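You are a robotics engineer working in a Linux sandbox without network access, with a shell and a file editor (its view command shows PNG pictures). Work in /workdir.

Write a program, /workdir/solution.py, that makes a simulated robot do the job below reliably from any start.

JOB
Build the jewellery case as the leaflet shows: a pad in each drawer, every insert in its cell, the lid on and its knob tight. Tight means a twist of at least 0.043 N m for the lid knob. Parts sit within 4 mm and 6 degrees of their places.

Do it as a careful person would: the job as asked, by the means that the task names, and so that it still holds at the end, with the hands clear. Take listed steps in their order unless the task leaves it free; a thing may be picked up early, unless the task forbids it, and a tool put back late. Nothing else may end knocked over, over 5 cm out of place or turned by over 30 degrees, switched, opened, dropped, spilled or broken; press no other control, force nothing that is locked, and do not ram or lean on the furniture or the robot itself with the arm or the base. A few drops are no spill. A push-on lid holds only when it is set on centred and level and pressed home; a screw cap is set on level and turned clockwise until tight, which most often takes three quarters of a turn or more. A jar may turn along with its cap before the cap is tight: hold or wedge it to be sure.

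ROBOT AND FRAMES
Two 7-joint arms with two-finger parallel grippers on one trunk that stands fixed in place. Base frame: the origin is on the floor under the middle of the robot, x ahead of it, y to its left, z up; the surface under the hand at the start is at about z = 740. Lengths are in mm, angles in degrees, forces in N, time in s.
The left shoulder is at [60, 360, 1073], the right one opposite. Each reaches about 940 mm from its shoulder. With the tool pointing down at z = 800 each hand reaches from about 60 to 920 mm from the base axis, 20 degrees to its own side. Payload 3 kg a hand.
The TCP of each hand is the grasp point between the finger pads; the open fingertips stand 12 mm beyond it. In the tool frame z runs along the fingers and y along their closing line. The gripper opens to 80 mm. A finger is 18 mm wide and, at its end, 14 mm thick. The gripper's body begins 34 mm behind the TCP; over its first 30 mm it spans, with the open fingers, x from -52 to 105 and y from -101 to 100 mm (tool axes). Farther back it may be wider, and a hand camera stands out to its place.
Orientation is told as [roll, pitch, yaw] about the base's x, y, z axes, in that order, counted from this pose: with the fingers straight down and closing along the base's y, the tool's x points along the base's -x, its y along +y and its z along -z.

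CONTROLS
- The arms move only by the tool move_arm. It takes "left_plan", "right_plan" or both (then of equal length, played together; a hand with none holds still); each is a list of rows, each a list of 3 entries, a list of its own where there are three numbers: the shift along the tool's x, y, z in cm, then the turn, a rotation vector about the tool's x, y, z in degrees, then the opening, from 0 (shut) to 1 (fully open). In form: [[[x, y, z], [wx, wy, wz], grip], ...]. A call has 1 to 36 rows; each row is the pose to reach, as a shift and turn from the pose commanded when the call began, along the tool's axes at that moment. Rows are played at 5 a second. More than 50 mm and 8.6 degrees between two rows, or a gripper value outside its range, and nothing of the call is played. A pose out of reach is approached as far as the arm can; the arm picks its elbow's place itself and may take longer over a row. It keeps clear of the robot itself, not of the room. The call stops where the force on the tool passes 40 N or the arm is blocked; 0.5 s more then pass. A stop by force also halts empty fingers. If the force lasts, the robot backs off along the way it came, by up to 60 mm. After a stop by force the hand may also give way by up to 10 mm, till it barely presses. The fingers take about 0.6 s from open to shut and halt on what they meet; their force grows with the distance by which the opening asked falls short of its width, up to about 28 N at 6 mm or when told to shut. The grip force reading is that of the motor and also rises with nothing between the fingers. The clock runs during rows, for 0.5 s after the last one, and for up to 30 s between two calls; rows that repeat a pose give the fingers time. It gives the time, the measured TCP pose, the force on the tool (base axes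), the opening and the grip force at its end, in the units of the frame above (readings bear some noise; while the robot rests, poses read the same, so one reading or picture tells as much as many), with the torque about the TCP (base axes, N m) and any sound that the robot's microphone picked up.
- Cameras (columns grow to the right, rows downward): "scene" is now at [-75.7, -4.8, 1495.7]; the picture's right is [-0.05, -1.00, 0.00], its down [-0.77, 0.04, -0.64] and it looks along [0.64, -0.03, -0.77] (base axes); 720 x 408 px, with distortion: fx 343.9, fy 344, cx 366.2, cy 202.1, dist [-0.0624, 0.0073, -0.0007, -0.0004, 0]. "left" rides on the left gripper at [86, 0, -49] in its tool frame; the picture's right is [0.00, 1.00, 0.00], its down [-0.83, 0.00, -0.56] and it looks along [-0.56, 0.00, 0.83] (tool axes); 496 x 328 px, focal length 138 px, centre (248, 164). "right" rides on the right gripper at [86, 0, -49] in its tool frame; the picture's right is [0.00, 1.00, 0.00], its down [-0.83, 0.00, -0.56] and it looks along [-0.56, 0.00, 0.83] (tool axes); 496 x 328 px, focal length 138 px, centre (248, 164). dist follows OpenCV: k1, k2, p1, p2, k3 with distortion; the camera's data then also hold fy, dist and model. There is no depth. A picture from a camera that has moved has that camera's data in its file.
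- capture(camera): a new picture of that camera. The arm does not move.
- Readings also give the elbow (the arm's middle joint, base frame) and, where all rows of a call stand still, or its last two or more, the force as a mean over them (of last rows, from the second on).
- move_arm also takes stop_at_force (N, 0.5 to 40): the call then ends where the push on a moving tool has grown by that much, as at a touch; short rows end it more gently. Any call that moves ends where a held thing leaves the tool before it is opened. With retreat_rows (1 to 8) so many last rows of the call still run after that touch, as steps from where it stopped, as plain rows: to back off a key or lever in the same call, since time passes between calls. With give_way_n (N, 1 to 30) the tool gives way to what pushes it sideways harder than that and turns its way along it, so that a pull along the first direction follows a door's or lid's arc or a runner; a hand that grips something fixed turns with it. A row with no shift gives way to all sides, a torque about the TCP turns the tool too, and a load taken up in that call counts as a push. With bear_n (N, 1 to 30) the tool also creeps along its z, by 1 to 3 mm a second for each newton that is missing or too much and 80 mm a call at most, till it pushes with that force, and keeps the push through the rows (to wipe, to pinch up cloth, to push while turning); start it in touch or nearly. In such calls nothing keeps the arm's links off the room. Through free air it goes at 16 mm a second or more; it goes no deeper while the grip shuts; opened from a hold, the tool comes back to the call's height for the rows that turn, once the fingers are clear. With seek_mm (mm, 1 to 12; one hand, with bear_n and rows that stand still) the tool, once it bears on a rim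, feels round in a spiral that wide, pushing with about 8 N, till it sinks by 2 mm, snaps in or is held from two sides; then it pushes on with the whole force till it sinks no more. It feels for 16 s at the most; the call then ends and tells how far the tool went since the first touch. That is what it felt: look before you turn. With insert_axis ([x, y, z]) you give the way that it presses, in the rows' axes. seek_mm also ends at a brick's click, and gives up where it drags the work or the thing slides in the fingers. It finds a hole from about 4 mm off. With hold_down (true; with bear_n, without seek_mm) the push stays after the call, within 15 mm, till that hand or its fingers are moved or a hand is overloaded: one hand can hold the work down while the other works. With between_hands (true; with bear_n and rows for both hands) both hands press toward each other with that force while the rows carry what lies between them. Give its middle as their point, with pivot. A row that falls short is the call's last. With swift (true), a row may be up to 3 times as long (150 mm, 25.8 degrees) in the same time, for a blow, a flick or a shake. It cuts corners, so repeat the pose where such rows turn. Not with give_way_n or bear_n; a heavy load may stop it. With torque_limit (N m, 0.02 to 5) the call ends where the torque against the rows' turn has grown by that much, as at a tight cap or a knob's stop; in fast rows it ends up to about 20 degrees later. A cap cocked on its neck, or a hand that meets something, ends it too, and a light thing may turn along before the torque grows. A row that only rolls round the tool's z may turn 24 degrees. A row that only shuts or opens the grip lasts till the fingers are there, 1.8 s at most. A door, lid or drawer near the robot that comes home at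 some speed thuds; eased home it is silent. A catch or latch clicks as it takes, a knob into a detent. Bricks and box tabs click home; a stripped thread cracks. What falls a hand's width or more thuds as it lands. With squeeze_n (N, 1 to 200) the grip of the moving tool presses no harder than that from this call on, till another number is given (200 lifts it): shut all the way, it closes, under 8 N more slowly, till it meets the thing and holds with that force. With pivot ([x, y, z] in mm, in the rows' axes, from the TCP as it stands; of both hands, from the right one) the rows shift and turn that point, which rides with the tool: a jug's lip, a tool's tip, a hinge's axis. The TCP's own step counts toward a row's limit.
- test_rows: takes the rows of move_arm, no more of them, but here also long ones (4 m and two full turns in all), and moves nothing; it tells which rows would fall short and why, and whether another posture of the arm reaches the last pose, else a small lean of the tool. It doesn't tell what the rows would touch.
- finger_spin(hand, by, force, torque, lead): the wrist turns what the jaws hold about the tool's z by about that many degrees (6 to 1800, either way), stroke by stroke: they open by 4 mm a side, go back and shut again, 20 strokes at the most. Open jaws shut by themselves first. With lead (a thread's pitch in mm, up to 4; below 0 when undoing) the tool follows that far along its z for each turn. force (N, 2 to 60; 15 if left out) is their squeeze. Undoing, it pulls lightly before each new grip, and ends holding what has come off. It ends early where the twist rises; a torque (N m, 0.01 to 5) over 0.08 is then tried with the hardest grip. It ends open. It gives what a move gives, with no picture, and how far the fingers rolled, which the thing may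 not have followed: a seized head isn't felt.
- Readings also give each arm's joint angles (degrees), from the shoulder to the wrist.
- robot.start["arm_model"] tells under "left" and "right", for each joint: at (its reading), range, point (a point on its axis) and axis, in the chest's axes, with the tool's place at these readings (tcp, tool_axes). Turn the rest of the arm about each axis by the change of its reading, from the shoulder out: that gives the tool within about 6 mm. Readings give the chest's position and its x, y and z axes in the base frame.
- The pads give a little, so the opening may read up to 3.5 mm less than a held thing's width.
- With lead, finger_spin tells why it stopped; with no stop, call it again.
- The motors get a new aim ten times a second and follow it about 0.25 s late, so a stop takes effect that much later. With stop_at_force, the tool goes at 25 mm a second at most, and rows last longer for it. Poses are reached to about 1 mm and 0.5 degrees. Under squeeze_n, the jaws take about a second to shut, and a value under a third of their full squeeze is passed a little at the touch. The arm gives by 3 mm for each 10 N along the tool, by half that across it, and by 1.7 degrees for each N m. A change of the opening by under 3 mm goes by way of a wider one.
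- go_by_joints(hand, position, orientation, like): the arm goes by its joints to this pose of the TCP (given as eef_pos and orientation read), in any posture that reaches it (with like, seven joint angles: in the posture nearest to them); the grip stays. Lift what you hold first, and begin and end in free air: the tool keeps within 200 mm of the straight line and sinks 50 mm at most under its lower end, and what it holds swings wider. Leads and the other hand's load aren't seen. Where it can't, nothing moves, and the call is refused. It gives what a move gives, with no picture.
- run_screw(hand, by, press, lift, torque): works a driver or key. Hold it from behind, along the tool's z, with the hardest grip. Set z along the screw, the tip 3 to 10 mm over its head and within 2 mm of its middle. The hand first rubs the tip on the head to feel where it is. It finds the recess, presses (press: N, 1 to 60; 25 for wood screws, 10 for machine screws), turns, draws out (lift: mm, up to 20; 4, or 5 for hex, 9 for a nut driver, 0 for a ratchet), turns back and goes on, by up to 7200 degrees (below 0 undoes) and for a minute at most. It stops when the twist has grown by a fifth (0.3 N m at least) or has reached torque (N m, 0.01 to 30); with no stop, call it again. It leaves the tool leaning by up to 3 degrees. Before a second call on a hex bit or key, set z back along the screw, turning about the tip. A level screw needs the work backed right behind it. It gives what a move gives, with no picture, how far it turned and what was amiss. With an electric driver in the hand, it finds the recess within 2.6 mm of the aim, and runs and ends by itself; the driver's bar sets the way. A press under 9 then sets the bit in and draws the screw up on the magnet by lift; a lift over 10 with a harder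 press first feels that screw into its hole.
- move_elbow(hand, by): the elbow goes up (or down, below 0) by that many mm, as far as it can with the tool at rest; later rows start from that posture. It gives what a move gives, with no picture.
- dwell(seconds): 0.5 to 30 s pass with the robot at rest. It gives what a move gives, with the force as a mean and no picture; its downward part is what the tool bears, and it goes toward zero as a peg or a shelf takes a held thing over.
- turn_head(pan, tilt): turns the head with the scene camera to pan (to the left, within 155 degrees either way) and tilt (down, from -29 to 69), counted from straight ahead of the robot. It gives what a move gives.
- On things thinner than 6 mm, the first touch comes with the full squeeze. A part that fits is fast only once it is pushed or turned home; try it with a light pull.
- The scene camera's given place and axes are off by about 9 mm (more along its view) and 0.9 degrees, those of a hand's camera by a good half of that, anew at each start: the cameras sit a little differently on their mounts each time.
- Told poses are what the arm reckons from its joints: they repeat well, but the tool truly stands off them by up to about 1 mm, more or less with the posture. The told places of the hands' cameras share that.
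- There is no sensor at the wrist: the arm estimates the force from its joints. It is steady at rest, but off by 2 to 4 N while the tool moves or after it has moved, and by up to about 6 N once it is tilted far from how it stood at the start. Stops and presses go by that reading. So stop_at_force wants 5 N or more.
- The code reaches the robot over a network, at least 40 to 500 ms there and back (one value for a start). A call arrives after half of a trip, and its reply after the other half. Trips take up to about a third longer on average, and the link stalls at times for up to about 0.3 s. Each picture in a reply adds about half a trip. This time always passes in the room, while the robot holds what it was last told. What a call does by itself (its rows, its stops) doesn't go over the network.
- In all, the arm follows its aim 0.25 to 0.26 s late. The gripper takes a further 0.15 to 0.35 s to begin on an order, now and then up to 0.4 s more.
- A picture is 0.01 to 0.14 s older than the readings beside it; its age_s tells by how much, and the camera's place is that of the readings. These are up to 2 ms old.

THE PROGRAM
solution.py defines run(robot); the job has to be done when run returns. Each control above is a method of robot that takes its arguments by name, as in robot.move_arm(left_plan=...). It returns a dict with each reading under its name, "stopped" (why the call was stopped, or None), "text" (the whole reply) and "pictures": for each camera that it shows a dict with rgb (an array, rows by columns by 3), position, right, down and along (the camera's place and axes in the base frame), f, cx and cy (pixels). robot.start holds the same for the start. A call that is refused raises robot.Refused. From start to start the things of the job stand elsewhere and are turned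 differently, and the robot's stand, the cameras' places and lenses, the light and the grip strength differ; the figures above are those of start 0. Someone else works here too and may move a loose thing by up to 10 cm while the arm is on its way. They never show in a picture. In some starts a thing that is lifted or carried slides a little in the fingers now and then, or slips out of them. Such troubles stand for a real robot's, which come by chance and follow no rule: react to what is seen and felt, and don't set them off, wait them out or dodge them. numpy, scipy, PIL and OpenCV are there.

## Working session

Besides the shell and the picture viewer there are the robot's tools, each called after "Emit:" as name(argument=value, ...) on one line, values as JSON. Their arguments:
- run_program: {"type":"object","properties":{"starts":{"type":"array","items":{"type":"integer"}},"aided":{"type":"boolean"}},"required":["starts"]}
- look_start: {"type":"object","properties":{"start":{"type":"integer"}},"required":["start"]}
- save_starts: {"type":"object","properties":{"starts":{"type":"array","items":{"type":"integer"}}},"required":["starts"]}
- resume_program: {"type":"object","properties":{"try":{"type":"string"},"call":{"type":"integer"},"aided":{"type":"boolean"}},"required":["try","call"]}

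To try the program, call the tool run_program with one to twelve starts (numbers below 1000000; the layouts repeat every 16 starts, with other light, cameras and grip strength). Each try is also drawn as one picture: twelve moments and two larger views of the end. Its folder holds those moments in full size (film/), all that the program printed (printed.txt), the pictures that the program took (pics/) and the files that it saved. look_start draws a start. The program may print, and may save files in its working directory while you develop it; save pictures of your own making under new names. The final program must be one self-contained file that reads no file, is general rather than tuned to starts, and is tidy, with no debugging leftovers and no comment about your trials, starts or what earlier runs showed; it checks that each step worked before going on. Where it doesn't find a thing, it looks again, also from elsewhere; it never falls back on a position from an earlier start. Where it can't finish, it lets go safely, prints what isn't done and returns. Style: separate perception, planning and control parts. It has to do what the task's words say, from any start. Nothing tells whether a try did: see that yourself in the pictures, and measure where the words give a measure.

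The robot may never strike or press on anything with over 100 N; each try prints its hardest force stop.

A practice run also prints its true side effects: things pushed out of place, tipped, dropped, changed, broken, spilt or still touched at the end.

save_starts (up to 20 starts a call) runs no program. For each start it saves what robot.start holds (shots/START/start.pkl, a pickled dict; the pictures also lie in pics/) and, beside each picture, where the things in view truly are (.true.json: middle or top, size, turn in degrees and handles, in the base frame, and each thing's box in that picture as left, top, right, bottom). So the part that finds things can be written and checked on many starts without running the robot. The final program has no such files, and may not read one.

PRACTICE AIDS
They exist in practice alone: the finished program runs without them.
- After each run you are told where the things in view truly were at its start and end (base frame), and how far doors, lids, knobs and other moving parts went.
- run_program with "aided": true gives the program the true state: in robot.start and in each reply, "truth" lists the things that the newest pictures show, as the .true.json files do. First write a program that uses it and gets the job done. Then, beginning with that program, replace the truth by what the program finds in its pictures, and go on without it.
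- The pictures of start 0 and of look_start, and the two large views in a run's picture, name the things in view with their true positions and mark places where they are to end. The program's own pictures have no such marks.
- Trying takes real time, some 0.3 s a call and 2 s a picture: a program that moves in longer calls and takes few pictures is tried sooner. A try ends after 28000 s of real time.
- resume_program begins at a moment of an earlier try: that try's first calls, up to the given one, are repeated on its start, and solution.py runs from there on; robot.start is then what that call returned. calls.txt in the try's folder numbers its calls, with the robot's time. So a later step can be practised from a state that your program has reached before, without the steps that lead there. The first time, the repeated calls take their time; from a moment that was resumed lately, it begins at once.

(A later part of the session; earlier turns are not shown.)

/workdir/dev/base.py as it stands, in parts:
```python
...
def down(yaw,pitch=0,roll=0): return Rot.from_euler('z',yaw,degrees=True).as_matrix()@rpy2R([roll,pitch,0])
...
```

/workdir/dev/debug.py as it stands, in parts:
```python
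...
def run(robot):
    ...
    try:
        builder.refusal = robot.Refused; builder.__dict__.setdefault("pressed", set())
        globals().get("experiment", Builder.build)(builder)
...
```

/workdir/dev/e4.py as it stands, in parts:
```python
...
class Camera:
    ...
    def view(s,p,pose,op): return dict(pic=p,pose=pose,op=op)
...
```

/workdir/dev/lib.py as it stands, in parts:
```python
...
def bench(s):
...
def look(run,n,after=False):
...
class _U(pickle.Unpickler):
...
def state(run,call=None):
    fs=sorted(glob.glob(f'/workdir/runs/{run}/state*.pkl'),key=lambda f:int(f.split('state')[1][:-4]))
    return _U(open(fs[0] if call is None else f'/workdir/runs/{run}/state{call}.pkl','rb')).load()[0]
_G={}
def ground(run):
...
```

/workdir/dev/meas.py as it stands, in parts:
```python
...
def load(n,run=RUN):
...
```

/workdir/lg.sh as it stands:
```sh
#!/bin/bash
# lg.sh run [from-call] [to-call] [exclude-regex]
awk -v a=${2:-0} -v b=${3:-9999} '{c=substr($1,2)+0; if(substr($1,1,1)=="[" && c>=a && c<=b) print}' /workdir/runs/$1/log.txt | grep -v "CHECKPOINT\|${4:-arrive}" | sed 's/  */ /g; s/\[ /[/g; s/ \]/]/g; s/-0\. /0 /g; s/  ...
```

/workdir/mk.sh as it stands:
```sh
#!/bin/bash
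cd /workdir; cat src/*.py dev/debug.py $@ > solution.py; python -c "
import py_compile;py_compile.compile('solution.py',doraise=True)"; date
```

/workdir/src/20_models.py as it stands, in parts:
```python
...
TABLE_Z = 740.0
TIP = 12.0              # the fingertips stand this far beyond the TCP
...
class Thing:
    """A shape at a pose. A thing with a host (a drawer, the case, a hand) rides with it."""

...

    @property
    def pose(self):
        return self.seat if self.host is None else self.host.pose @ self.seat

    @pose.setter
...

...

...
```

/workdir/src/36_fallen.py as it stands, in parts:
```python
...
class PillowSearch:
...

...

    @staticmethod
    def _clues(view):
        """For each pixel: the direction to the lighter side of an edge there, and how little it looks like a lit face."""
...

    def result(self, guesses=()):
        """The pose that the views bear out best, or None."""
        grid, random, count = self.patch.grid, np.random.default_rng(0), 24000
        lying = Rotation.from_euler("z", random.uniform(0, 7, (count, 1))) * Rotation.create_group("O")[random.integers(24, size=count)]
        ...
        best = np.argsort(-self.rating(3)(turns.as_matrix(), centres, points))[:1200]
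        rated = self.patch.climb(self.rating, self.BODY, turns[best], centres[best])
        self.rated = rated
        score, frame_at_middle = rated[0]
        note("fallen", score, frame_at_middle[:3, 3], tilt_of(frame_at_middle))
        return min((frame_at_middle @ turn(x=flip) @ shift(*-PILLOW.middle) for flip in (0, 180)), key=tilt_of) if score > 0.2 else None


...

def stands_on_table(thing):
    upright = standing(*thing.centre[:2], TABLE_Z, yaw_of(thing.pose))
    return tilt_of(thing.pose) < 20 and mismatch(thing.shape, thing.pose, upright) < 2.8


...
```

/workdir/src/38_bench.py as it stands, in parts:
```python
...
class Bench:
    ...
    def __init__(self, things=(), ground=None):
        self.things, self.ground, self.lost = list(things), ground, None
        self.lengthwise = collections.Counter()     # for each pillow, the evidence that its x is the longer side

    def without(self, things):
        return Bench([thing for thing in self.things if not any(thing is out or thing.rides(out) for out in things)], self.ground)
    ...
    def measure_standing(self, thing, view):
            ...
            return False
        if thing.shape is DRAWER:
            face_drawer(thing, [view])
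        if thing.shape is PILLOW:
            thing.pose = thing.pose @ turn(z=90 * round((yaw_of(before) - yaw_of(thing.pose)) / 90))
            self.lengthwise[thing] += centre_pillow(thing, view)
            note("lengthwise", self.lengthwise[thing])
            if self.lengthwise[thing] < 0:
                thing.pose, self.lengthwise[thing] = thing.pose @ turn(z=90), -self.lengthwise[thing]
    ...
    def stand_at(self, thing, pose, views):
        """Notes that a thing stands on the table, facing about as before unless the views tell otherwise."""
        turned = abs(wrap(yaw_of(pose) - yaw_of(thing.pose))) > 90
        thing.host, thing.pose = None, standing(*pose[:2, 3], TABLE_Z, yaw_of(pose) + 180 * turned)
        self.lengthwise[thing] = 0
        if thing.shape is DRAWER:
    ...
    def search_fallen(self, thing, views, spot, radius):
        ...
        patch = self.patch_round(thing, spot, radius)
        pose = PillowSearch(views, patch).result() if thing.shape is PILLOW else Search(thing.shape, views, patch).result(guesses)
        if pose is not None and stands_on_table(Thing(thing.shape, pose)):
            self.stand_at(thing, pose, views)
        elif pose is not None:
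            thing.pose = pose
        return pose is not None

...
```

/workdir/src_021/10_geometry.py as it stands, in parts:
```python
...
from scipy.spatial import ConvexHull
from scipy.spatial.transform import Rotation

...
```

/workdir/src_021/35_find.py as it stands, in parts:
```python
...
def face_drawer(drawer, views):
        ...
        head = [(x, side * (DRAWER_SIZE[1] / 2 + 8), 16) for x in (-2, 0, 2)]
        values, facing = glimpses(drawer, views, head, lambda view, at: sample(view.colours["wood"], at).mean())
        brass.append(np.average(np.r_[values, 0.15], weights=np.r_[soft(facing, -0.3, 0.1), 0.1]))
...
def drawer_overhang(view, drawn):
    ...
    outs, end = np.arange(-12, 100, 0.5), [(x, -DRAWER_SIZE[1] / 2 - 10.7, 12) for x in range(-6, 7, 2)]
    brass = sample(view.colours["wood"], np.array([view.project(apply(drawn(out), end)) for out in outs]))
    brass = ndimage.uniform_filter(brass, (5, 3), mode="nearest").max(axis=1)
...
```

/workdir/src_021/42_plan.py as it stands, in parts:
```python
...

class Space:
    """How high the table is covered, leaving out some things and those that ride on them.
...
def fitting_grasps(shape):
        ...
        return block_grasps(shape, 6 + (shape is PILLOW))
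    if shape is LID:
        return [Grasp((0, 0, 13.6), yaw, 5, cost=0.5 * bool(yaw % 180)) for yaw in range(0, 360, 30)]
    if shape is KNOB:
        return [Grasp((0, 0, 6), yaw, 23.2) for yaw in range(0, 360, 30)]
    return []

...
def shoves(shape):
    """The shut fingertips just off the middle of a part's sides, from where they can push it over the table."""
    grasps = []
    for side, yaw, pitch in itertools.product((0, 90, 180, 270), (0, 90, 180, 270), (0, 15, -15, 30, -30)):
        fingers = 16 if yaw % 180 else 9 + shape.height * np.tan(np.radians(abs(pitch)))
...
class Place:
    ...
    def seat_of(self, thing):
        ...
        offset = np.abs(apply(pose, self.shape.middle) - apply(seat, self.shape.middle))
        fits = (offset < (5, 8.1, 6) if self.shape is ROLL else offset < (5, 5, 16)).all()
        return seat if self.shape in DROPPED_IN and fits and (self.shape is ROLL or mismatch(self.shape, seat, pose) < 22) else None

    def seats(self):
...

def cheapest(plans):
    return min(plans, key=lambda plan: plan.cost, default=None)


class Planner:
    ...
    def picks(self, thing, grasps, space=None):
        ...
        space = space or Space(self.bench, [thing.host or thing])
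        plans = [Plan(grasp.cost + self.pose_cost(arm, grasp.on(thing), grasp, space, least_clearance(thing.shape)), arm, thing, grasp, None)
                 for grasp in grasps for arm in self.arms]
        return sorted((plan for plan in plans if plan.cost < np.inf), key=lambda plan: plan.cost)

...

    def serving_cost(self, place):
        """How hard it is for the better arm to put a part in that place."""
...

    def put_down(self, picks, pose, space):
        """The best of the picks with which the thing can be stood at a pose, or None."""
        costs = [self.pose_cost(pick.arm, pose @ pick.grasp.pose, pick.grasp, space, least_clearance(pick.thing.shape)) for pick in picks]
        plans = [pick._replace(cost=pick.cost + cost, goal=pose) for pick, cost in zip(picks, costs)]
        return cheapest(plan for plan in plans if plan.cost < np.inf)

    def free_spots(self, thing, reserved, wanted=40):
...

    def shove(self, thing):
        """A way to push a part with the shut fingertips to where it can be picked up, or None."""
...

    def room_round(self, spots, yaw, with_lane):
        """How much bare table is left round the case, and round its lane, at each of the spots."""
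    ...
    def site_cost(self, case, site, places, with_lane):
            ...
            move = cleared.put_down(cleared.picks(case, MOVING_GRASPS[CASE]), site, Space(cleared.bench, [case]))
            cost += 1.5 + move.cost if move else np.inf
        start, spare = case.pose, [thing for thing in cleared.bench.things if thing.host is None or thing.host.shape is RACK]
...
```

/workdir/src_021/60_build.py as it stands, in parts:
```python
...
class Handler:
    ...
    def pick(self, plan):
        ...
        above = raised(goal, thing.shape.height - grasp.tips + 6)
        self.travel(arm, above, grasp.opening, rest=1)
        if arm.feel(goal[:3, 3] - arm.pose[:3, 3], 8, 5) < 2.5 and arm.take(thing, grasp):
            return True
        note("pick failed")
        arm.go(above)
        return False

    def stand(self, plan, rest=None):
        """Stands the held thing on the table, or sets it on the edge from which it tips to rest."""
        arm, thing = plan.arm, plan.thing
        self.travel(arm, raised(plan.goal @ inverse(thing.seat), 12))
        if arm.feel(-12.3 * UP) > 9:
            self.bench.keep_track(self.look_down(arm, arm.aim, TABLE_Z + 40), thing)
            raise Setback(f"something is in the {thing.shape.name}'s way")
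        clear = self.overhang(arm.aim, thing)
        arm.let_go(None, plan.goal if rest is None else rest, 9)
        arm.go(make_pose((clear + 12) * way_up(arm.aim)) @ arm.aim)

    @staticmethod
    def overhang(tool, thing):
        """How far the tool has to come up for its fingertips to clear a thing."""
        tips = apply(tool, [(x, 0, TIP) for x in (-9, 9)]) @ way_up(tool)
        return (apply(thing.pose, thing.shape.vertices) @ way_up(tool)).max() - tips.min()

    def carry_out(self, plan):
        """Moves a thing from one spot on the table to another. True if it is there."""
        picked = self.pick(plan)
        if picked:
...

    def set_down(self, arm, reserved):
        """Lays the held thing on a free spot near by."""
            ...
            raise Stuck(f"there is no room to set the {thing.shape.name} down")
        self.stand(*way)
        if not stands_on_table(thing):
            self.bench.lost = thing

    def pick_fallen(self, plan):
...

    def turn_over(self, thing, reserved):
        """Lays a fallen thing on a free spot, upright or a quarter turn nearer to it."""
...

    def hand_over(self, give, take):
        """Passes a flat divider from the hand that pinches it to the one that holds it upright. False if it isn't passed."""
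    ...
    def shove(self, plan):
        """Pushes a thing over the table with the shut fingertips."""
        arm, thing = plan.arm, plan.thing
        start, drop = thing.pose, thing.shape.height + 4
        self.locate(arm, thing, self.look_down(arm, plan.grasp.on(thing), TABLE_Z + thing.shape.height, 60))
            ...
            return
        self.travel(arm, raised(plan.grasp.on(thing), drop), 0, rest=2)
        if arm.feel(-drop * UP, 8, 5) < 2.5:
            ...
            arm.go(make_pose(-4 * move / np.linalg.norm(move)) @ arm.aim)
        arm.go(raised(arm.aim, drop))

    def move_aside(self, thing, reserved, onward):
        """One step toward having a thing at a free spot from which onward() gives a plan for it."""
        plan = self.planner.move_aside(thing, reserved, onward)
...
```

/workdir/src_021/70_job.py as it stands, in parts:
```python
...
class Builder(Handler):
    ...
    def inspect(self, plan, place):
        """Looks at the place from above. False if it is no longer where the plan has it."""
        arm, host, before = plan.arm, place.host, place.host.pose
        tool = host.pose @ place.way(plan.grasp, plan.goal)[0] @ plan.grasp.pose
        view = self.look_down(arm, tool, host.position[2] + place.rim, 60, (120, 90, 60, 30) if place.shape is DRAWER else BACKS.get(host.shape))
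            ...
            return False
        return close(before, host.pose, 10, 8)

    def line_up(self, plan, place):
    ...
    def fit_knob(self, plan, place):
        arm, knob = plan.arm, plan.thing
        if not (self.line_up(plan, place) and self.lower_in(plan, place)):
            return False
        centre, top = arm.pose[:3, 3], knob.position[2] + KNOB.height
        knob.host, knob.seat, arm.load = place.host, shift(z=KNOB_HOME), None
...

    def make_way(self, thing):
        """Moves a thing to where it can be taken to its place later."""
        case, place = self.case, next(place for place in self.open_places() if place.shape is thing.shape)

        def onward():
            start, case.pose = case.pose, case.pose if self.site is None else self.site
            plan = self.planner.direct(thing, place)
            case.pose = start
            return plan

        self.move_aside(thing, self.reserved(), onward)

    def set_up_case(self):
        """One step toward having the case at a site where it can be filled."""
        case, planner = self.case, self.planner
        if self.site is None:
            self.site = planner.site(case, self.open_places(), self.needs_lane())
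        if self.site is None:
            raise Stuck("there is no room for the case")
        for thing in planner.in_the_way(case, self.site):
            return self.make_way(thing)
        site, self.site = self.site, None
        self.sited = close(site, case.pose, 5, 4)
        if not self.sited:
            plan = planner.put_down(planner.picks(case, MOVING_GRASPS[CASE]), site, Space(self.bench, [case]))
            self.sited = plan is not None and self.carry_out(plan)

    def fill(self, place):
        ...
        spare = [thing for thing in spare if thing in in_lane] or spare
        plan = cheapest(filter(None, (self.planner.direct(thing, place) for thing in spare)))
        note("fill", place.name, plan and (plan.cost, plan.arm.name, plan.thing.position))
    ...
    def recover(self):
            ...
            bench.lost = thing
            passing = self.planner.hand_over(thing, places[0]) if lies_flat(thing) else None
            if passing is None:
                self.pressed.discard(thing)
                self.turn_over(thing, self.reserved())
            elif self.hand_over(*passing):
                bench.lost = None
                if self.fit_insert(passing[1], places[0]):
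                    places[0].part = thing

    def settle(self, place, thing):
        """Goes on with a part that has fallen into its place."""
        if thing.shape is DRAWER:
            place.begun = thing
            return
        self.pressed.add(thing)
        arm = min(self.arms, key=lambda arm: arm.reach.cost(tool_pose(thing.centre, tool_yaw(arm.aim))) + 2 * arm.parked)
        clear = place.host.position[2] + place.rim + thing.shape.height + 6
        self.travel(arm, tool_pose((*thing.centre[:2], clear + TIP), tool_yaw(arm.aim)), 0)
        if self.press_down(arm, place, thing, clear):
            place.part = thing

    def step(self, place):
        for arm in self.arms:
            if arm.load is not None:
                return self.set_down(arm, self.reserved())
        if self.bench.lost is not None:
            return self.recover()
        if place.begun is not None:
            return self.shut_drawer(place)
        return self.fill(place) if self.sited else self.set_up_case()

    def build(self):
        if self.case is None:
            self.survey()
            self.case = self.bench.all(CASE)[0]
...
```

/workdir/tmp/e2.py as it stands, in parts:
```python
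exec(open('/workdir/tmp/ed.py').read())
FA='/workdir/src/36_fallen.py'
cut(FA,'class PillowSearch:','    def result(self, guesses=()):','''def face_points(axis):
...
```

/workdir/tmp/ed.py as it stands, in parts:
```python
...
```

```bash
cd /workdir && cat > tmp/f4.py <<'E'
exec(open('/workdir/dev/lib.py').read())
np.set_printoptions(precision=1,suppress=True,linewidth=200)
last=[None]
def note(*a): last[0]=a
for c in [c for c in pickle.load(open('/workdir/tmp/cases21.pkl','rb')) if 'pillow' in c['name']]:
    b=state(c['run'],c['state']); th=b.bench.things[c['idx']]; th.ride(None); out=f"{c['run'][-2:]}@{c['state']}"
    far=[look(c['run'],n)[0] for n in c['groups'][0]]; near=[look(c['run'],n)[0] for n in c['groups'][-1]]
    b.bench.search_fallen(th,far,th.centre,160); b.bench.search_fallen(th,near,th.centre,30)
    b.bench.things.append(Thing(PILLOW,th.pose)); s=th.centre
    b.bench.search_fallen(th,far,s,160); print(out,'%.2f'%last[0][1],last[0][2]-s,flush=True)
E
(OMP_NUM_THREADS=1 python tmp/f4.py > tmp/a2.txt &  OMP_NUM_THREADS=1 python tmp/f2.py case; wait); cat tmp/a2.txt
```

```text
32@79 case true z34.0 t0 | True 250.87 err [1, -1, 0] t0 9s | True 449.67 err [1, 0, 0] t0 8s
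36@38 case true z59.0 t15 | True 234.56 err [1, 0, -1] t15 9s | True 107.88 err [1, 0, 0] t15 5s
37@65 case true z34.0 t0 | True 414.44 err [0, 0, 0] t0 7s | True 531.83 err [0, 0, 0] t0 5s
38@29 case true z34.0 t0 | True 427.11 err [-1, 1, 0] t0 6s | True 569.52 err [-1, 0, 0] t0 6s
39@39 case true z34.0 t0 | True 392.33 err [0, 0, 0] t0 7s | True 524.59 err [0, 0, 0] t0 6s
42@74 case true z34.0 t0 | True 358.98 err [0, 0, 0] t0 7s | True 471.99 err [-1, 1, 0] t0 7s
35@467 0.18 [126.7 -61.9  22.1]
37@576 0.15 [ 158.9 -106.2   15.4]
38@558 0.16 [116.  -59.2  16.9]
38@583 0.16 [88.5 17.5 31.1]
39@561 0.17 [ 63.  144.  -30.5]
39@631 0.12 [128.4 153.4  25.2]
39@685 0.16 [14.6 67.   0.3]
39@713 0.09 [ -53.7 -134.4   15.4]
40@527 0.20 [ 60.4  99.6 -11. ]
40@566 0.22 [ 57.   97.3 -14. ]
40@596 0.10 [-25.9 -41.9  33. ]
40@643 0.20 [ 69.9 167.6  41. ]
42@637 0.14 [155.6  69.2  12.1]
43@540 0.21 [160.5   8.8 -23.3]
43@584 0.17 [133.6  -8.6  26.8]
43@701 0.16 [105.3 -45.1  22.2]
43@732 0.22 [115.4 -57.6  11.5]
43@762 0.23 [108.3  -2.5  30.3]
```

```bash
cd /workdir && cat runs/01[89]_start*/log.txt runs/021_start*/log.txt | grep "\] excess" | python -c "
import sys,collections,numpy as np
d=collections.defaultdict(list)
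for l in sys.stdin:
    w=l.split(); d[' '.join(w[3:-1])].append(float(w[-1]))
for k,v in d.items(): v=np.sort(v); print(k,len(v),v[:4],np.median(v),v[-4:])
"; for r in 33:31 34:30 36:29 42:454; do W=150 ./lg.sh 021_start${r%:*} $((${r#*:}-5)) $((${r#*:}+4)) "JOINTS"; done
```

```text
drawer pad 97 [-0.6 -0.5 -0.5 -0.5] 0.4 [0.9 1.  1.  1.3]
ring roll 38 [0.13 0.26 0.3  0.4 ] 0.87 [ 1.27  1.27  1.56 10.86]
stud pad 27 [0.09 0.19 0.22 0.23] 0.76 [ 1.24  1.24  1.34 17.2 ]
watch pillow 25 [-2.64 -1.67 -1.57 -1.43] -0.27 [ 1.12  1.52  1.52 14.02]
lid 11 [-1.22 -0.66 -0.57 -0.48] -0.45 [-0.24 -0.07  0.03  0.14]
knob 10 [-0.63 -0.5   0.1   0.51] 0.605 [0.81 0.87 1.22 1.41]
27 standing case 0.73 [-0.36 -0.12 0 0 0 -0.18] v10
29 feel [-0.26 -0.2 -30.1] [-0.2 -0.2 -30.8] [-0.1 0.4 -0.3] False
30 grip case 0.00 6 31.40
31 pick failed
32 site 14 8.67 ([640. 100.],150.00)
34 standing case 0.00 [4.51 -5.2 0 0 0 -3.16] v11
34 search case ([720.16 144.55 740.])
34 site 14 8.67 ([640. 100.],150.00)
26 standing drawer 1.00 [-0.2 0.43 0 0 0 -0.45] v10
28 feel [0.19 -0.79 -27.6] [-0.1 -1. -28.] [-0.2 0.5 1.1] False
29 grip drawer 1.90 50.40 10.60
30 pick failed
31 aside drawer (2.49,left,[700. 275.])
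33 standing drawer 0.00 [2.03 0 0 0 0 -0.64] v11
33 search drawer ([532.32 54.1 740.])
33 aside drawer (2.39,left,[700. 275.])
25 standing drawer pad 1.00 [-0.04 0.2 0 0 0 -0.14] v10
27 feel [0.48 0.41 -17.57] [0.7 0.9 -17.6] [0. -1.5 0.3] False
28 grip drawer pad 0.00 45.00 25.80
29 pick failed
30 aside drawer pad (3.10,right,[550. -325.])
32 standing drawer pad 0.00 [0. 0 0 0 0 0.] v11
32 search drawer pad ([703.04 89.45 740.])
450 standing ring roll 1.00 [-0.13 0.47 0 0 0 -0.85] v107
452 feel [0.44 -0.14 -16.1] [0.8 0.3 -15.4] [0.2 -0.1 1.] False
453 grip ring roll 0.00 48.10 31.10
454 pick failed
455 fill a ring roll (0.00,right,[478.34 -217.24 740.])
457 standing case 0.97 [-0.01 0.01 0 0 0 -0.02] v108
```

```bash
cd /workdir && cat > tmp/e3.py <<'E'
exec(open('/workdir/tmp/ed.py').read())
FA='/workdir/src/36_fallen.py'
# brass
sub(V,'''        }

    @property
    def pose(self):''','''        }
        self.brass = self.colours["wood"] * soft(self.brightness, 0.13, 0.25)

    @property
    def pose(self):''')
sub(F,'sample(view.colours["wood"], at).mean())','sample(view.brass, at).mean())')
sub(F,'brass = sample(view.colours["wood"], np.array','brass = sample(view.brass, np.array')
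# pillow search
sub(FA,'''    def result(self, guesses=()):
        """The pose that the views bear out best, or None."""
        grid, random''','''    def result(self, least):
        """The pose that the views bear out best, or None if it scores less than that."""
        grid, random''')
cut(FA,"        rated = self.patch.climb(self.rating, self.BODY","        note(\"fallen\", score","        score, frame_at_middle = self.patch.climb(self.rating, self.BODY, turns[best], centres[best])[0]\n")
sub(FA,"if score > 0.2 else None","if score > least else None")
sub(FA,"mismatch(thing.shape, thing.pose, upright) < 2.8","mismatch(thing.shape, thing.pose, upright) < (5 if thing.shape is PILLOW else 2.8)")
sub(FA,'''def stands_on_table(''','''def facing(pose, before):
    """The pose or its half turn, whichever faces more as the other one does."""
    return pose @ turn(z=180 * (abs(wrap(yaw_of(pose) - yaw_of(before))) > 90))


def stands_on_table(''')
sub(B,'''        turned = abs(wrap(yaw_of(pose) - yaw_of(thing.pose))) > 90
        thing.host, thing.pose = None, standing(*pose[:2, 3], TABLE_Z, yaw_of(pose) + 180 * turned)
''','''        thing.host, thing.pose = None, standing(*apply(pose, thing.shape.middle)[:2], TABLE_Z, yaw_of(facing(pose, thing.pose)))
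''')
sub(B,'''        pose = PillowSearch(views, patch).result() if thing.shape is PILLOW else Search(thing.shape, views, patch).result(guesses)
''','''        if thing.shape is PILLOW:
            pose = PillowSearch(views, patch).result(0.19 if radius > 100 else 0.29)
        else:
            pose = Search(thing.shape, views, patch).result(guesses)
''')
sub(B,"            thing.pose = pose\n        return pose is not None","            thing.pose = facing(pose, thing.pose) if thing.shape is CASE else pose\n        return pose is not None")
sub(B,'''        self.lengthwise = collections.Counter()     # for each pillow, the evidence that its x is the longer side
''','''        self.lengthwise = collections.Counter()     # for each pillow, the evidence that its x is the longer side
        self.misses = collections.Counter()         # for a thing and a grasp, how often the fingers came back empty
''')
# planner
sub(P,'''class Space:''','''def outline_points(shape):
    return np.concatenate([base_points(shape), base_points(shape) + shape.height * UP])


def apart(a, b):
    """The gap between two things, seen from above."""
    return cdist(*(apply(thing.pose, outline_points(thing.shape))[:, :2] for thing in (a, b))).min()


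class Space:''')
sub(G,"from scipy.spatial.transform","from scipy.spatial.distance import cdist\nfrom scipy.spatial.transform")
sub(P,'''    """The shut fingertips just off the middle of a part's sides, from where they can push it over the table."""
    grasps = []
''','''    """The fingertips just off the middle of a part's sides, from where they can push it over the table.

    They are shut for a small part, and spread along the wall for the case."""
    if shape is CASE:
        return [Grasp(apply(turn(z=side), (CASE_SIZE[side // 90 % 2] / 2 + 16, 0, tips)), side + yaw, 69)
                for side in (0, 90, 180, 270) for yaw in (0, 180) for tips in (44, 54)]
    grasps = []
''')
sub(P,'''    if shape is LID:
        return MOVING_GRASPS[LID]
    outline = np.concatenate([base_points(shape), base_points(shape) + shape.height * UP])
    planes = Solid(shape.vertices, shape.colour).planes
''','''    if shape in (CASE, LID):
        return MOVING_GRASPS[shape]
    outline, planes = outline_points(shape), Solid(shape.vertices, shape.colour).planes
''')
sub(P,'''        fits = (offset < (5, 8.1, 6) if self.shape is ROLL else offset < (5, 5, 16)).all()
        return seat if self.shape in DROPPED_IN and fits and (self.shape is ROLL or mismatch(self.shape, seat, pose) < 22) else None
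''','''        if self.shape is ROLL:
            fits = (offset < (5, 8.1, 6)).all()
        elif self.shape is KNOB:
            fits = (offset < (3, 3, 5)).all() and tilt_of(pose) < 12
        else:
            fits = self.shape in DROPPED_IN and (offset < (5, 5, 16)).all() and mismatch(self.shape, seat, pose) < 16
        return seat if fits else None
''')
sub(P,'''        plans = [Plan(grasp.cost + self.pose_cost(arm, grasp.on(thing), grasp, space, least_clearance(thing.shape)), arm, thing, grasp, None)
                 for grasp in grasps for arm in self.arms]
''','''        least, misses = least_clearance(thing.shape), self.bench.misses
        plans = [Plan(grasp.cost + misses[thing, grasp] ** 2 / 4 + self.pose_cost(arm, grasp.on(thing), grasp, space, least), arm, thing, grasp, None)
                 for grasp in grasps for arm in self.arms]
''')
cut(P,"    def serving_cost(self, place):","    def put_down(",'''    def service(self, place):
        """The best arm and grasp with which to put a part in that place, or None."""
        picks = [Plan(0, arm, None, grasp, None) for arm in self.arms for grasp in FITTING_GRASPS[place.shape]]
        return self.deliver(place, picks, Space(self.bench, [place.host]))

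    def serving_cost(self, place):
        return cost_of(self.service(place))

''')
sub(P,'''def cheapest(plans):
    return min(plans, key=lambda plan: plan.cost, default=None)
''','''def cost_of(plan):
    return np.inf if plan is None else plan.cost


def cheapest(plans):
    return min((plan for plan in plans if cost_of(plan) < np.inf), key=cost_of, default=None)
''')
sub(P,'''        plans = [pick._replace(cost=pick.cost + cost, goal=pose) for pick, cost in zip(picks, costs)]
        return cheapest(plan for plan in plans if plan.cost < np.inf)
''','''        return cheapest(pick._replace(cost=pick.cost + cost, goal=pose) for pick, cost in zip(picks, costs))
''')
cut(P,"    def move_aside(self","    def set_down(",'''    def move_aside(self, thing, reserved, onward=lambda: 0.0):
        """A way to move a thing to the free spot at which onward() gives the least cost for going on, or None."""
        picks, start, best = self.picks(thing, MOVING_GRASPS[thing.shape])[:12], thing.pose, None
        space = Space(self.bench, [thing])
        for spot_cost, x, y, yaw in self.free_spots(thing, reserved) if picks else ():
            if spot_cost + picks[0].cost + 1 > cost_of(best):
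                break
            thing.pose = standing(x, y, TABLE_Z, yaw)
            plan = self.put_down(picks, thing.pose, space)
            best = cheapest([best, plan and plan._replace(cost=spot_cost + plan.cost + onward())])
        thing.pose = start
        return best

''')
cut(P,"    def shove(self, thing):","    def room_round(",'''    def shove(self, thing, onward):
        """A way to push a thing over the table to where onward() gives the least cost for going on, or None."""
        start, space, plans = thing.pose, Space(self.bench, [thing]), []
        ways, outline = self.picks(thing, SHOVES[thing.shape], space), base_points(thing.shape) + (0, 0, 2)
        for heading in np.array([(1, 0), (-1, 0), (0, 1), (0, -1)]):
            picks = [pick for pick in ways if pick.grasp.spot[:2] @ heading < -1][:8]
            for distance in range(20, 170, 10):
                goal = start @ shift(*heading * distance)
                picks, under = [pick for pick in picks if self.put_down([pick], goal, space)], apply(goal, outline)
                if not picks or space.cost(under) == np.inf or self.bench.ground.room_at(under).min() < 3:
                    break
                thing.pose, plan = goal @ shift(*heading * -10), self.put_down(picks, goal, space)
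                plans.append(plan._replace(cost=plan.cost + onward() + distance / 100))
        thing.pose = start
        return cheapest(plans)

    def shove_free(self, thing):
        """A way to push a part to where it can be picked up, or None."""
        space = Space(self.bench, [thing])
        return self.shove(thing, lambda: cost_of(cheapest(self.picks(thing, MOVING_GRASPS[thing.shape], space))))

    def movable(self, thing):
        return bool(self.picks(thing, MOVING_GRASPS[thing.shape]) or self.shove_free(thing))

    def room_for(self, thing, reserved, places):
        """A way to get a neighbour away that keeps the hand from a thing, the tallest first, or None.

        The case is only pushed, and no farther than its places can still be served."""
        surroundings = Thing(CASE_ROOM, standing(*thing.centre[:2], TABLE_Z, yaw_of(thing.pose)))
        for other in sorted(self.bench.loose(), key=lambda other: -other.shape.height):
            before = apart(other, thing)

            def onward():
                after = apart(other, thing)
                serving = sum(self.serving_cost(place) for place in places if place.host is other and place.shape is not DRAWER)
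                return max(110 - after, 0) / 15 + serving if after > before + 8 else np.inf

            if other is not thing and overlap(other, thing) < 0.6 and before < (100 if other.shape is CASE else 60):
                plan = self.shove(other, onward) if other.shape is CASE else self.move_aside(other, reserved + [surroundings])
                if plan is not None:
                    return plan
        return None

''')
sub(P,"cost += 1.5 + move.cost if move else np.inf","cost += 1.5 + cost_of(move)")
# handler
sub(C,'''        self.travel(arm, above, grasp.opening, rest=1)
        if arm.feel(goal[:3, 3] - arm.pose[:3, 3], 8, 5) < 2.5 and arm.take(thing, grasp):
            return True
        note("pick failed")
        arm.go(above)
        return False
''','''        self.bench.misses[thing, grasp] += 1
        self.travel(arm, above, grasp.opening, rest=1)
        if arm.feel(goal[:3, 3] - arm.pose[:3, 3], 8, 5) < 2.5 and arm.take(thing, grasp):
            self.bench.misses.clear()
            return True
        note("pick failed")
        arm.go(above)
        if sum(self.bench.misses.values()) % 2 == 0:
            self.bench.lost = thing
        return False
''')
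cut(C,"    def stand(self, plan","    @staticmethod\n    def overhang",'''    def stand(self, plan, rest=None):
        """Stands the held thing on the table, or sets it on the edge from which it tips to rest.

        A thing with a rest may be held otherwise than is thought; if it touches early it is let go all the same."""
        arm, thing, drop = plan.arm, plan.thing, 12 if rest is None else 25
        self.travel(arm, raised(plan.goal @ inverse(thing.seat), drop))
        early = arm.feel(-(drop + 0.3) * UP) > 9
        if early and rest is None:
            self.bench.keep_track(self.look_down(arm, arm.aim, TABLE_Z + 40), thing)
            raise Setback(f"something is in the {thing.shape.name}'s way")
        clear = self.overhang(arm.aim, thing)
        arm.let_go(None, plan.goal if rest is None else rest, 9)
        arm.go(make_pose((clear + 12) * way_up(arm.aim)) @ arm.aim)
        if early or not stands_on_table(thing):
            self.bench.lost = thing

''')
sub(C,'''        self.stand(*way)
        if not stands_on_table(thing):
            self.bench.lost = thing
''','''        self.stand(*way)
''')
sub(C,'''        """Moves a thing from one spot on the table to another. True if it is there."""
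''','''        """Moves a thing from one spot on the table to another. True if it was stood there."""
        if plan.grasp in SHOVES[plan.thing.shape]:
            self.shove(plan)
            return False
''')
cut(C,"    def turn_over(self, thing","    def hand_over(",'''    def turn_over(self, plan, rest):
        """Lays a fallen thing on a free spot, upright or a quarter turn nearer to it."""
        note("turn over", plan.thing, plan.arm.name, plan.grasp.spot, "lean", 180 - tilt_of(plan.grasp.on(plan.thing)), 180 - tilt_of(plan.goal @ plan.grasp.pose), "tilt", tilt_of(plan.thing.pose), tilt_of(plan.goal), tilt_of(rest), rest[:2, 3])
        if self.pick_fallen(plan):
            self.stand(plan, rest)

''')
sub(C,'"""Pushes a thing over the table with the shut fingertips."""','"""Pushes a thing over the table with the fingertips."""')
sub(C,"start, drop = thing.pose, thing.shape.height + 4","start, drop = thing.pose, thing.shape.height - plan.grasp.tips + 8\n        note(\"shove\", thing, start[:2, 3], plan.goal[:2, 3])")
sub(C,"self.travel(arm, raised(plan.grasp.on(thing), drop), 0, rest=2)","self.travel(arm, raised(plan.grasp.on(thing), drop), plan.grasp.width, rest=2)")
sub(C,'''        arm.go(raised(arm.aim, drop))

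''','''        arm.go(raised(arm.aim, drop))
        self.locate(arm, thing, self.look_down(arm, plan.grasp.on(thing), TABLE_Z + thing.shape.height, 60))

''')
cut(C,"\n    def move_aside(self, thing, reserved, onward):",None,"")
# builder
cut(J,"    def make_way(self, thing):","    def set_up_case(",'''    def make_way(self, thing):
        """One step toward having a thing at a free spot, best at one from which it can be taken to its place later."""
        case, planner, reserved = self.case, self.planner, self.reserved()
        place = next(place for place in self.open_places() if place.shape is thing.shape)

        def onward():
            start, case.pose = case.pose, case.pose if self.site is None else self.site
            plan = planner.direct(thing, place)
            case.pose = start
            return cost_of(plan)

        plan = planner.move_aside(thing, reserved, onward) or planner.move_aside(thing, reserved) or planner.shove_free(thing)
        note("aside", thing, plan and (plan.cost, plan.arm.name, plan.goal[:2, 3]))
        if plan is None:
            self.make_room(thing)
        else:
            self.carry_out(plan)

    def make_room(self, thing):
        """Gets a neighbour away from a thing that the hand can't get at."""
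        plan = self.planner.room_for(thing, self.reserved(), self.open_places())
        note("room", thing, plan and (plan.thing, plan.cost, plan.arm.name, plan.goal[:2, 3]))
        if plan is None:
            raise Stuck(f"the {thing.shape.name} can't be taken hold of")
        self.carry_out(plan)

''')
sub(J,"plan = cheapest(filter(None, (self.planner.direct(thing, place) for thing in spare)))","plan = cheapest(self.planner.direct(thing, place) for thing in spare)")
sub(J,'''        """Looks at the place from above. False if it is no longer where the plan has it."""
        arm, host, before = plan.arm, place.host, place.host.pose
''','''        """Looks at the place from above. False if it, or the part, is no longer where the plan has it."""
        arm, host, before, seat = plan.arm, place.host, place.host.pose, plan.thing.seat
''')
sub(J,"        return close(before, host.pose, 10, 8)\n","        return close(before, host.pose, 10, 8) and close(seat, plan.thing.seat, 10, 8)\n")
sub(J,'''        arm, knob = plan.arm, plan.thing
        if not (self.line_up(plan, place) and self.lower_in(plan, place)):
            return False
        centre, top''','''        return self.line_up(plan, place) and self.lower_in(plan, place) and self.tighten(plan.arm, plan.thing, place)

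    def tighten(self, arm, knob, place):
        """Turns the knob that sits on the stud between the fingers. True if it is tight and all the way down."""
        centre, top''')
cut(J,"            passing = self.planner.hand_over(","    def step(self",'''            self.pressed.discard(thing)
            self.right(thing, places)

    def right(self, thing, places):
        """One step toward having a fallen thing upright on the table or, if it is a flat divider, in its place."""
        passing = self.planner.hand_over(thing, places[0]) if lies_flat(thing) else None
        way = None if passing else self.planner.turn_over(thing, self.reserved())
        if way is not None:
            self.turn_over(*way)
        elif passing is None:
            self.make_room(thing)
        elif self.hand_over(*passing):
            self.bench.lost = None
            if self.fit_insert(passing[1], places[0]):
                places[0].part = thing

    def settle(self, place, thing):
        """Goes on with a part that has fallen into its place."""
        plan = self.planner.service(place)
        if thing.shape is DRAWER or plan is None:
            place.begun = thing
            return
        self.pressed.add(thing)
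        thing.seat, clear = plan.goal, place.host.position[2] + place.rim + thing.shape.height + 6
        arm, tool = plan.arm, plan.grasp.on(thing)
        self.travel(arm, raised(tool, clear + TIP - tool[2, 3]), plan.grasp.opening * (thing.shape is KNOB), rest=2)
        if thing.shape is KNOB:
            arm.feel(tool[:3, 3] - arm.pose[:3, 3], 8, 5)
        if self.tighten(arm, thing, place) if thing.shape is KNOB else self.press_down(arm, place, thing, clear):
            place.part = thing

''')
E
python tmp/e3.py && sed -n '/def recover/,/def step/p' src/70_job.py
```

```text
    def recover(self):
        """Finds the lost thing. Unless it stands on the table or lies where it belongs, takes one step toward that."""
        bench, thing = self.bench, self.bench.lost
        self.find_lost()
        places = [place for place in self.open_places() if place.shape is thing.shape]
        seats = [(place, place.seat_of(thing)) for place in places if place.seat_of(thing) is not None]
        racked = [(rack, seat) for rack in bench.all(RACK) for shape, seat in RACK_SEATS
                  if shape is thing.shape and tilt_of(thing.pose) < 12 and mismatch(shape, rack.pose @ seat, thing.pose) < 8]
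        bench.lost = None
        if seats and thing not in self.pressed:
            place, thing.seat = seats[0]
            thing.host = place.host
            self.settle(place, thing)
        elif racked:
            thing.ride(racked[0][0])
        elif not stands_on_table(thing):
            bench.lost = thing
            self.pressed.discard(thing)
            self.right(thing, places)

    def right(self, thing, places):
        """One step toward having a fallen thing upright on the table or, if it is a flat divider, in its place."""
        passing = self.planner.hand_over(thing, places[0]) if lies_flat(thing) else None
        way = None if passing else self.planner.turn_over(thing, self.reserved())
        if way is not None:
            self.turn_over(*way)
        elif passing is None:
            self.make_room(thing)
        elif self.hand_over(*passing):
            self.bench.lost = None
            if self.fit_insert(passing[1], places[0]):
                places[0].part = thing

    def settle(self, place, thing):
        """Goes on with a part that has fallen into its place."""
        plan = self.planner.service(place)
        if thing.shape is DRAWER or plan is None:
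            place.begun = thing
            return
        self.pressed.add(thing)
        thing.seat, clear = plan.goal, place.host.position[2] + place.rim + thing.shape.height + 6
        arm, tool = plan.arm, plan.grasp.on(thing)
        self.travel(arm, raised(tool, clear + TIP - tool[2, 3]), plan.grasp.opening * (thing.shape is KNOB), rest=2)
        if thing.shape is KNOB:
            arm.feel(tool[:3, 3] - arm.pose[:3, 3], 8, 5)
        if self.tighten(arm, thing, place) if thing.shape is KNOB else self.press_down(arm, place, thing, clear):
            place.part = thing

    def step(self, place):
```

```bash
cd /workdir && cat > tmp/e4.py <<'E'
exec(open('/workdir/tmp/ed.py').read())
sub(P,"mismatch(self.shape, seat, pose) < 16","mismatch(self.shape, seat, pose) < 22")
sub(J,'''        plan = self.planner.service(place)
        if thing.shape is DRAWER or plan is None:
            place.begun = thing
            return
''','''        if thing.shape is DRAWER:
            place.begun = thing
            return
        plan = self.planner.service(place)
        if plan is None:
            raise Stuck(f"{place.name} is out of reach")
''')
sub(D,'builder.__dict__.setdefault("pressed", set())','builder.__dict__.setdefault("pressed", set()); builder.bench.__dict__.setdefault("misses", collections.Counter())')
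sub('/workdir/dev/lib.py',"    return _U(open(fs[0] if call is None else f'/workdir/runs/{run}/state{call}.pkl','rb')).load()[0]","    b=_U(open(fs[0] if call is None else f'/workdir/runs/{run}/state{call}.pkl','rb')).load()[0]; b.bench.__dict__.setdefault('misses',collections.Counter()); return b")
E
python tmp/e4.py; cat > tmp/r1.py <<'E'
exec(open('/workdir/dev/lib.py').read())
np.set_printoptions(precision=1,suppress=True,linewidth=200)
def note(*a): print('   ',*[x.shape.name if isinstance(x,Thing) else x for x in a if not isinstance(x,tuple)])
def show(p): return p and (p.thing.shape.name,round(p.cost,1),p.arm.name,p.thing.position[:2],'->',p.goal[:2,3],'shove' if p.grasp in SHOVES[p.thing.shape] else 'carry')
for c in pickle.load(open('/workdir/tmp/cases21.pkl','rb')):
    if f"{c['run'][-2:]}@{c['state']}" not in ('41@366','32@328','35@281','36@38','38@558'): continue
    b=state(c['run'],c['state']); th=b.bench.things[c['idx']]; th.ride(None); pl=b.planner
    far=[look(c['run'],n)[0] for n in c['groups'][0]]; near=[look(c['run'],n)[0] for n in c['groups'][-1]]
    b.bench.search_fallen(th,far,th.centre,160); b.bench.search_fallen(th,near+far[:1],th.centre,30)
    print(c['run'],th.shape.name,th.centre,tilt_of(th.pose)); place=[p for p in b.open_places() if p.shape is th.shape]
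    for k in range(3):
        t0=time.time()
        way=(stands_on_table(th) and (pl.direct(th,place[0]) or pl.move_aside(th,b.reserved()) or pl.shove_free(th))) or (lies_flat(th) and pl.hand_over(th,place[0])) or (not stands_on_table(th) and pl.turn_over(th,b.reserved()))
        if way: print('  ok',show(way if isinstance(way,Plan) else way[0]),time.time()-t0); break
        p=pl.room_for(th,b.reserved(),b.open_places()); print('  room',show(p),time.time()-t0)
        if not p: break
        p.thing.pose=p.goal
E
python tmp/r1.py
```

```text
    fallen 33.68544362704542 0.8437391485519828
    fallen 127.77736591639275 0.7681297709923665
021_start32 long divider [538.8  13.5 754.6] 12.065135331342384
    options 0 []
  room ('case', np.float64(5.4), 'left', array([582.4, -81.4]), '->', array([662.4, -82.3]), 'shove') 0.326373815536499
    options 54 [np.float64(2.6), np.float64(2.6), np.float64(2.6)]
  ok ('long divider', 0.0, 'left', array([536.9,  15.7]), '->', array([535.,  95.]), 'carry') 0.16454219818115234
    fallen 93.88844482533274 0.988929219600726
    fallen 120.00943684372551 0.9724822695035461
021_start35 short divider [571.  129.3 741.2] 89.9999998259803
    options 0 []
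  room ('case', np.float64(5.7), 'left', array([560.6,  17.8]), '->', array([553.3, -11.3]), 'shove') 0.3398921489715576
    options 0 []
  room ('case', np.float64(4.9), 'left', array([553.3, -11.3]), '->', array([698.7, -48. ]), 'shove') 0.3412966728210449
  ok ('short divider', 0.0, 'left', array([573.3, 143.1]), '->', array([540.,   0.]), 'carry') 0.00700688362121582
    fallen 234.5637740591348 0.9693786605551311
    fallen 107.87947782350392 0.9292066259808195
021_start36 case [649.6 -39.6 798.6] 15.474183314573374
    options 71 [np.float64(1.4), np.float64(1.4), np.float64(1.5)]
  ok ('case', 0.0, 'right', array([649.6, -48.7]), '->', array([520., 110.]), 'carry') 0.060781002044677734
    fallen 0.48853211510244504 [ 430.3 -211.4  762.9] 48.11202098972097
    fallen 0.4370906451260822 [ 431.3 -211.6  762.3] 45.69431907255277
021_start38 watch pillow [ 431.3 -211.6  762.3] 45.69431907255277
    options 65 [np.float64(1.6), np.float64(1.6), np.float64(1.6)]
  ok ('watch pillow', 0.0, 'left', array([ 422.6, -208.4]), '->', array([625.,  35.]), 'carry') 0.23595285415649414
    fallen 39.546297073990644 1.0
    fallen 58.71995983502575 0.7377162629757785
021_start41 ring roll [ 470.7 -104.9  748.4] 0.0
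  room ('case', 1.2, 'left', array([497.8, -36.6]), '->', array([498.5,  83.4]), 'shove') 0.1024329662322998
  ok ('ring roll', 0.0, 'left', array([ 470.7, -104.9]), '->', array([-52.8,  -9.1]), 'carry') 0.001722574234008789
```

```bash
cd /workdir && cat > tmp/b1.py <<'E'
exec(open('/workdir/dev/lib.py').read())
import re
lo=[];diff=[]
for r in sorted(glob.glob('/workdir/runs/021_start*')):
    run=r.split('/')[-1]; txt=open(r+'/log.txt').read()
    for m in re.finditer(r'standing case [^\n]* v(\d+)\n(?:[^\n]*search[^\n]*\n)*\[\d+ \d+\] out (\S+)',txt):
        v,th=look(run,int(m.group(1)),True); case=[t for t in th if t.shape is CASE][0]
        bay=int(round(apply(inverse(case.pose),v.tool[:3,3])[0]/55)); pl=[p for p in leaflet_places(case,[],None) if p.shape is DRAWER and round(p.seat[0,3]/55)==bay][0]
        o=drawer_overhang(v,lambda out:case.pose@pl.drawn(out)); diff.append((round(o-float(m.group(2)),1) if np.isfinite(o) else 'inf%s'%m.group(2)))
    for m in re.finditer(r'standing drawer \d[^\n]* v(\d+)',txt):
        v,th=look(run,int(m.group(1)),True); d=min([t for t in th if t.shape is DRAWER],key=lambda t:np.linalg.norm(t.position-v.tool[:3,3]))
        res=[]
        for side in (-1,1):
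            head=[(x, side * (DRAWER_SIZE[1] / 2 + 8), 16) for x in (-2, 0, 2)]
            g=glimpses(d,[v],head,lambda view, at: sample(view.brass, at).mean()).ravel()
            if len(g) and g[1]>-0.3: lo.append((side,round(g[0],2),round(g[1],2)))
print(collections.Counter(diff)); print(sorted(l[1:] for l in lo if l[0]<0)[:8]); print(sorted(l[1:] for l in lo if l[0]>0)[-5:])
E
python tmp/b1.py; ./mk.sh dev/force.py dev/e7.py
```

```text
Counter({np.float64(0.0): 89, 'infinf': 1, np.float64(0.5): 1})
[(np.float64(0.0), np.float64(-0.0)), (np.float64(0.0), np.float64(0.02)), (np.float64(0.59), np.float64(0.04)), (np.float64(0.68), np.float64(0.12)), (np.float64(0.7), np.float64(-0.03)), (np.float64(0.74), np.float64(-0.03)), (np.float64(0.75), np.float64(-0.04)), (np.float64(0.75), np.float64(0.04))]
[(np.float64(0.0), np.float64(-0.02)), (np.float64(0.0), np.float64(0.0)), (np.float64(0.0), np.float64(0.01)), (np.float64(0.0), np.float64(0.02)), (np.float64(0.0), np.float64(0.22))]
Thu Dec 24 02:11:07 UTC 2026
```

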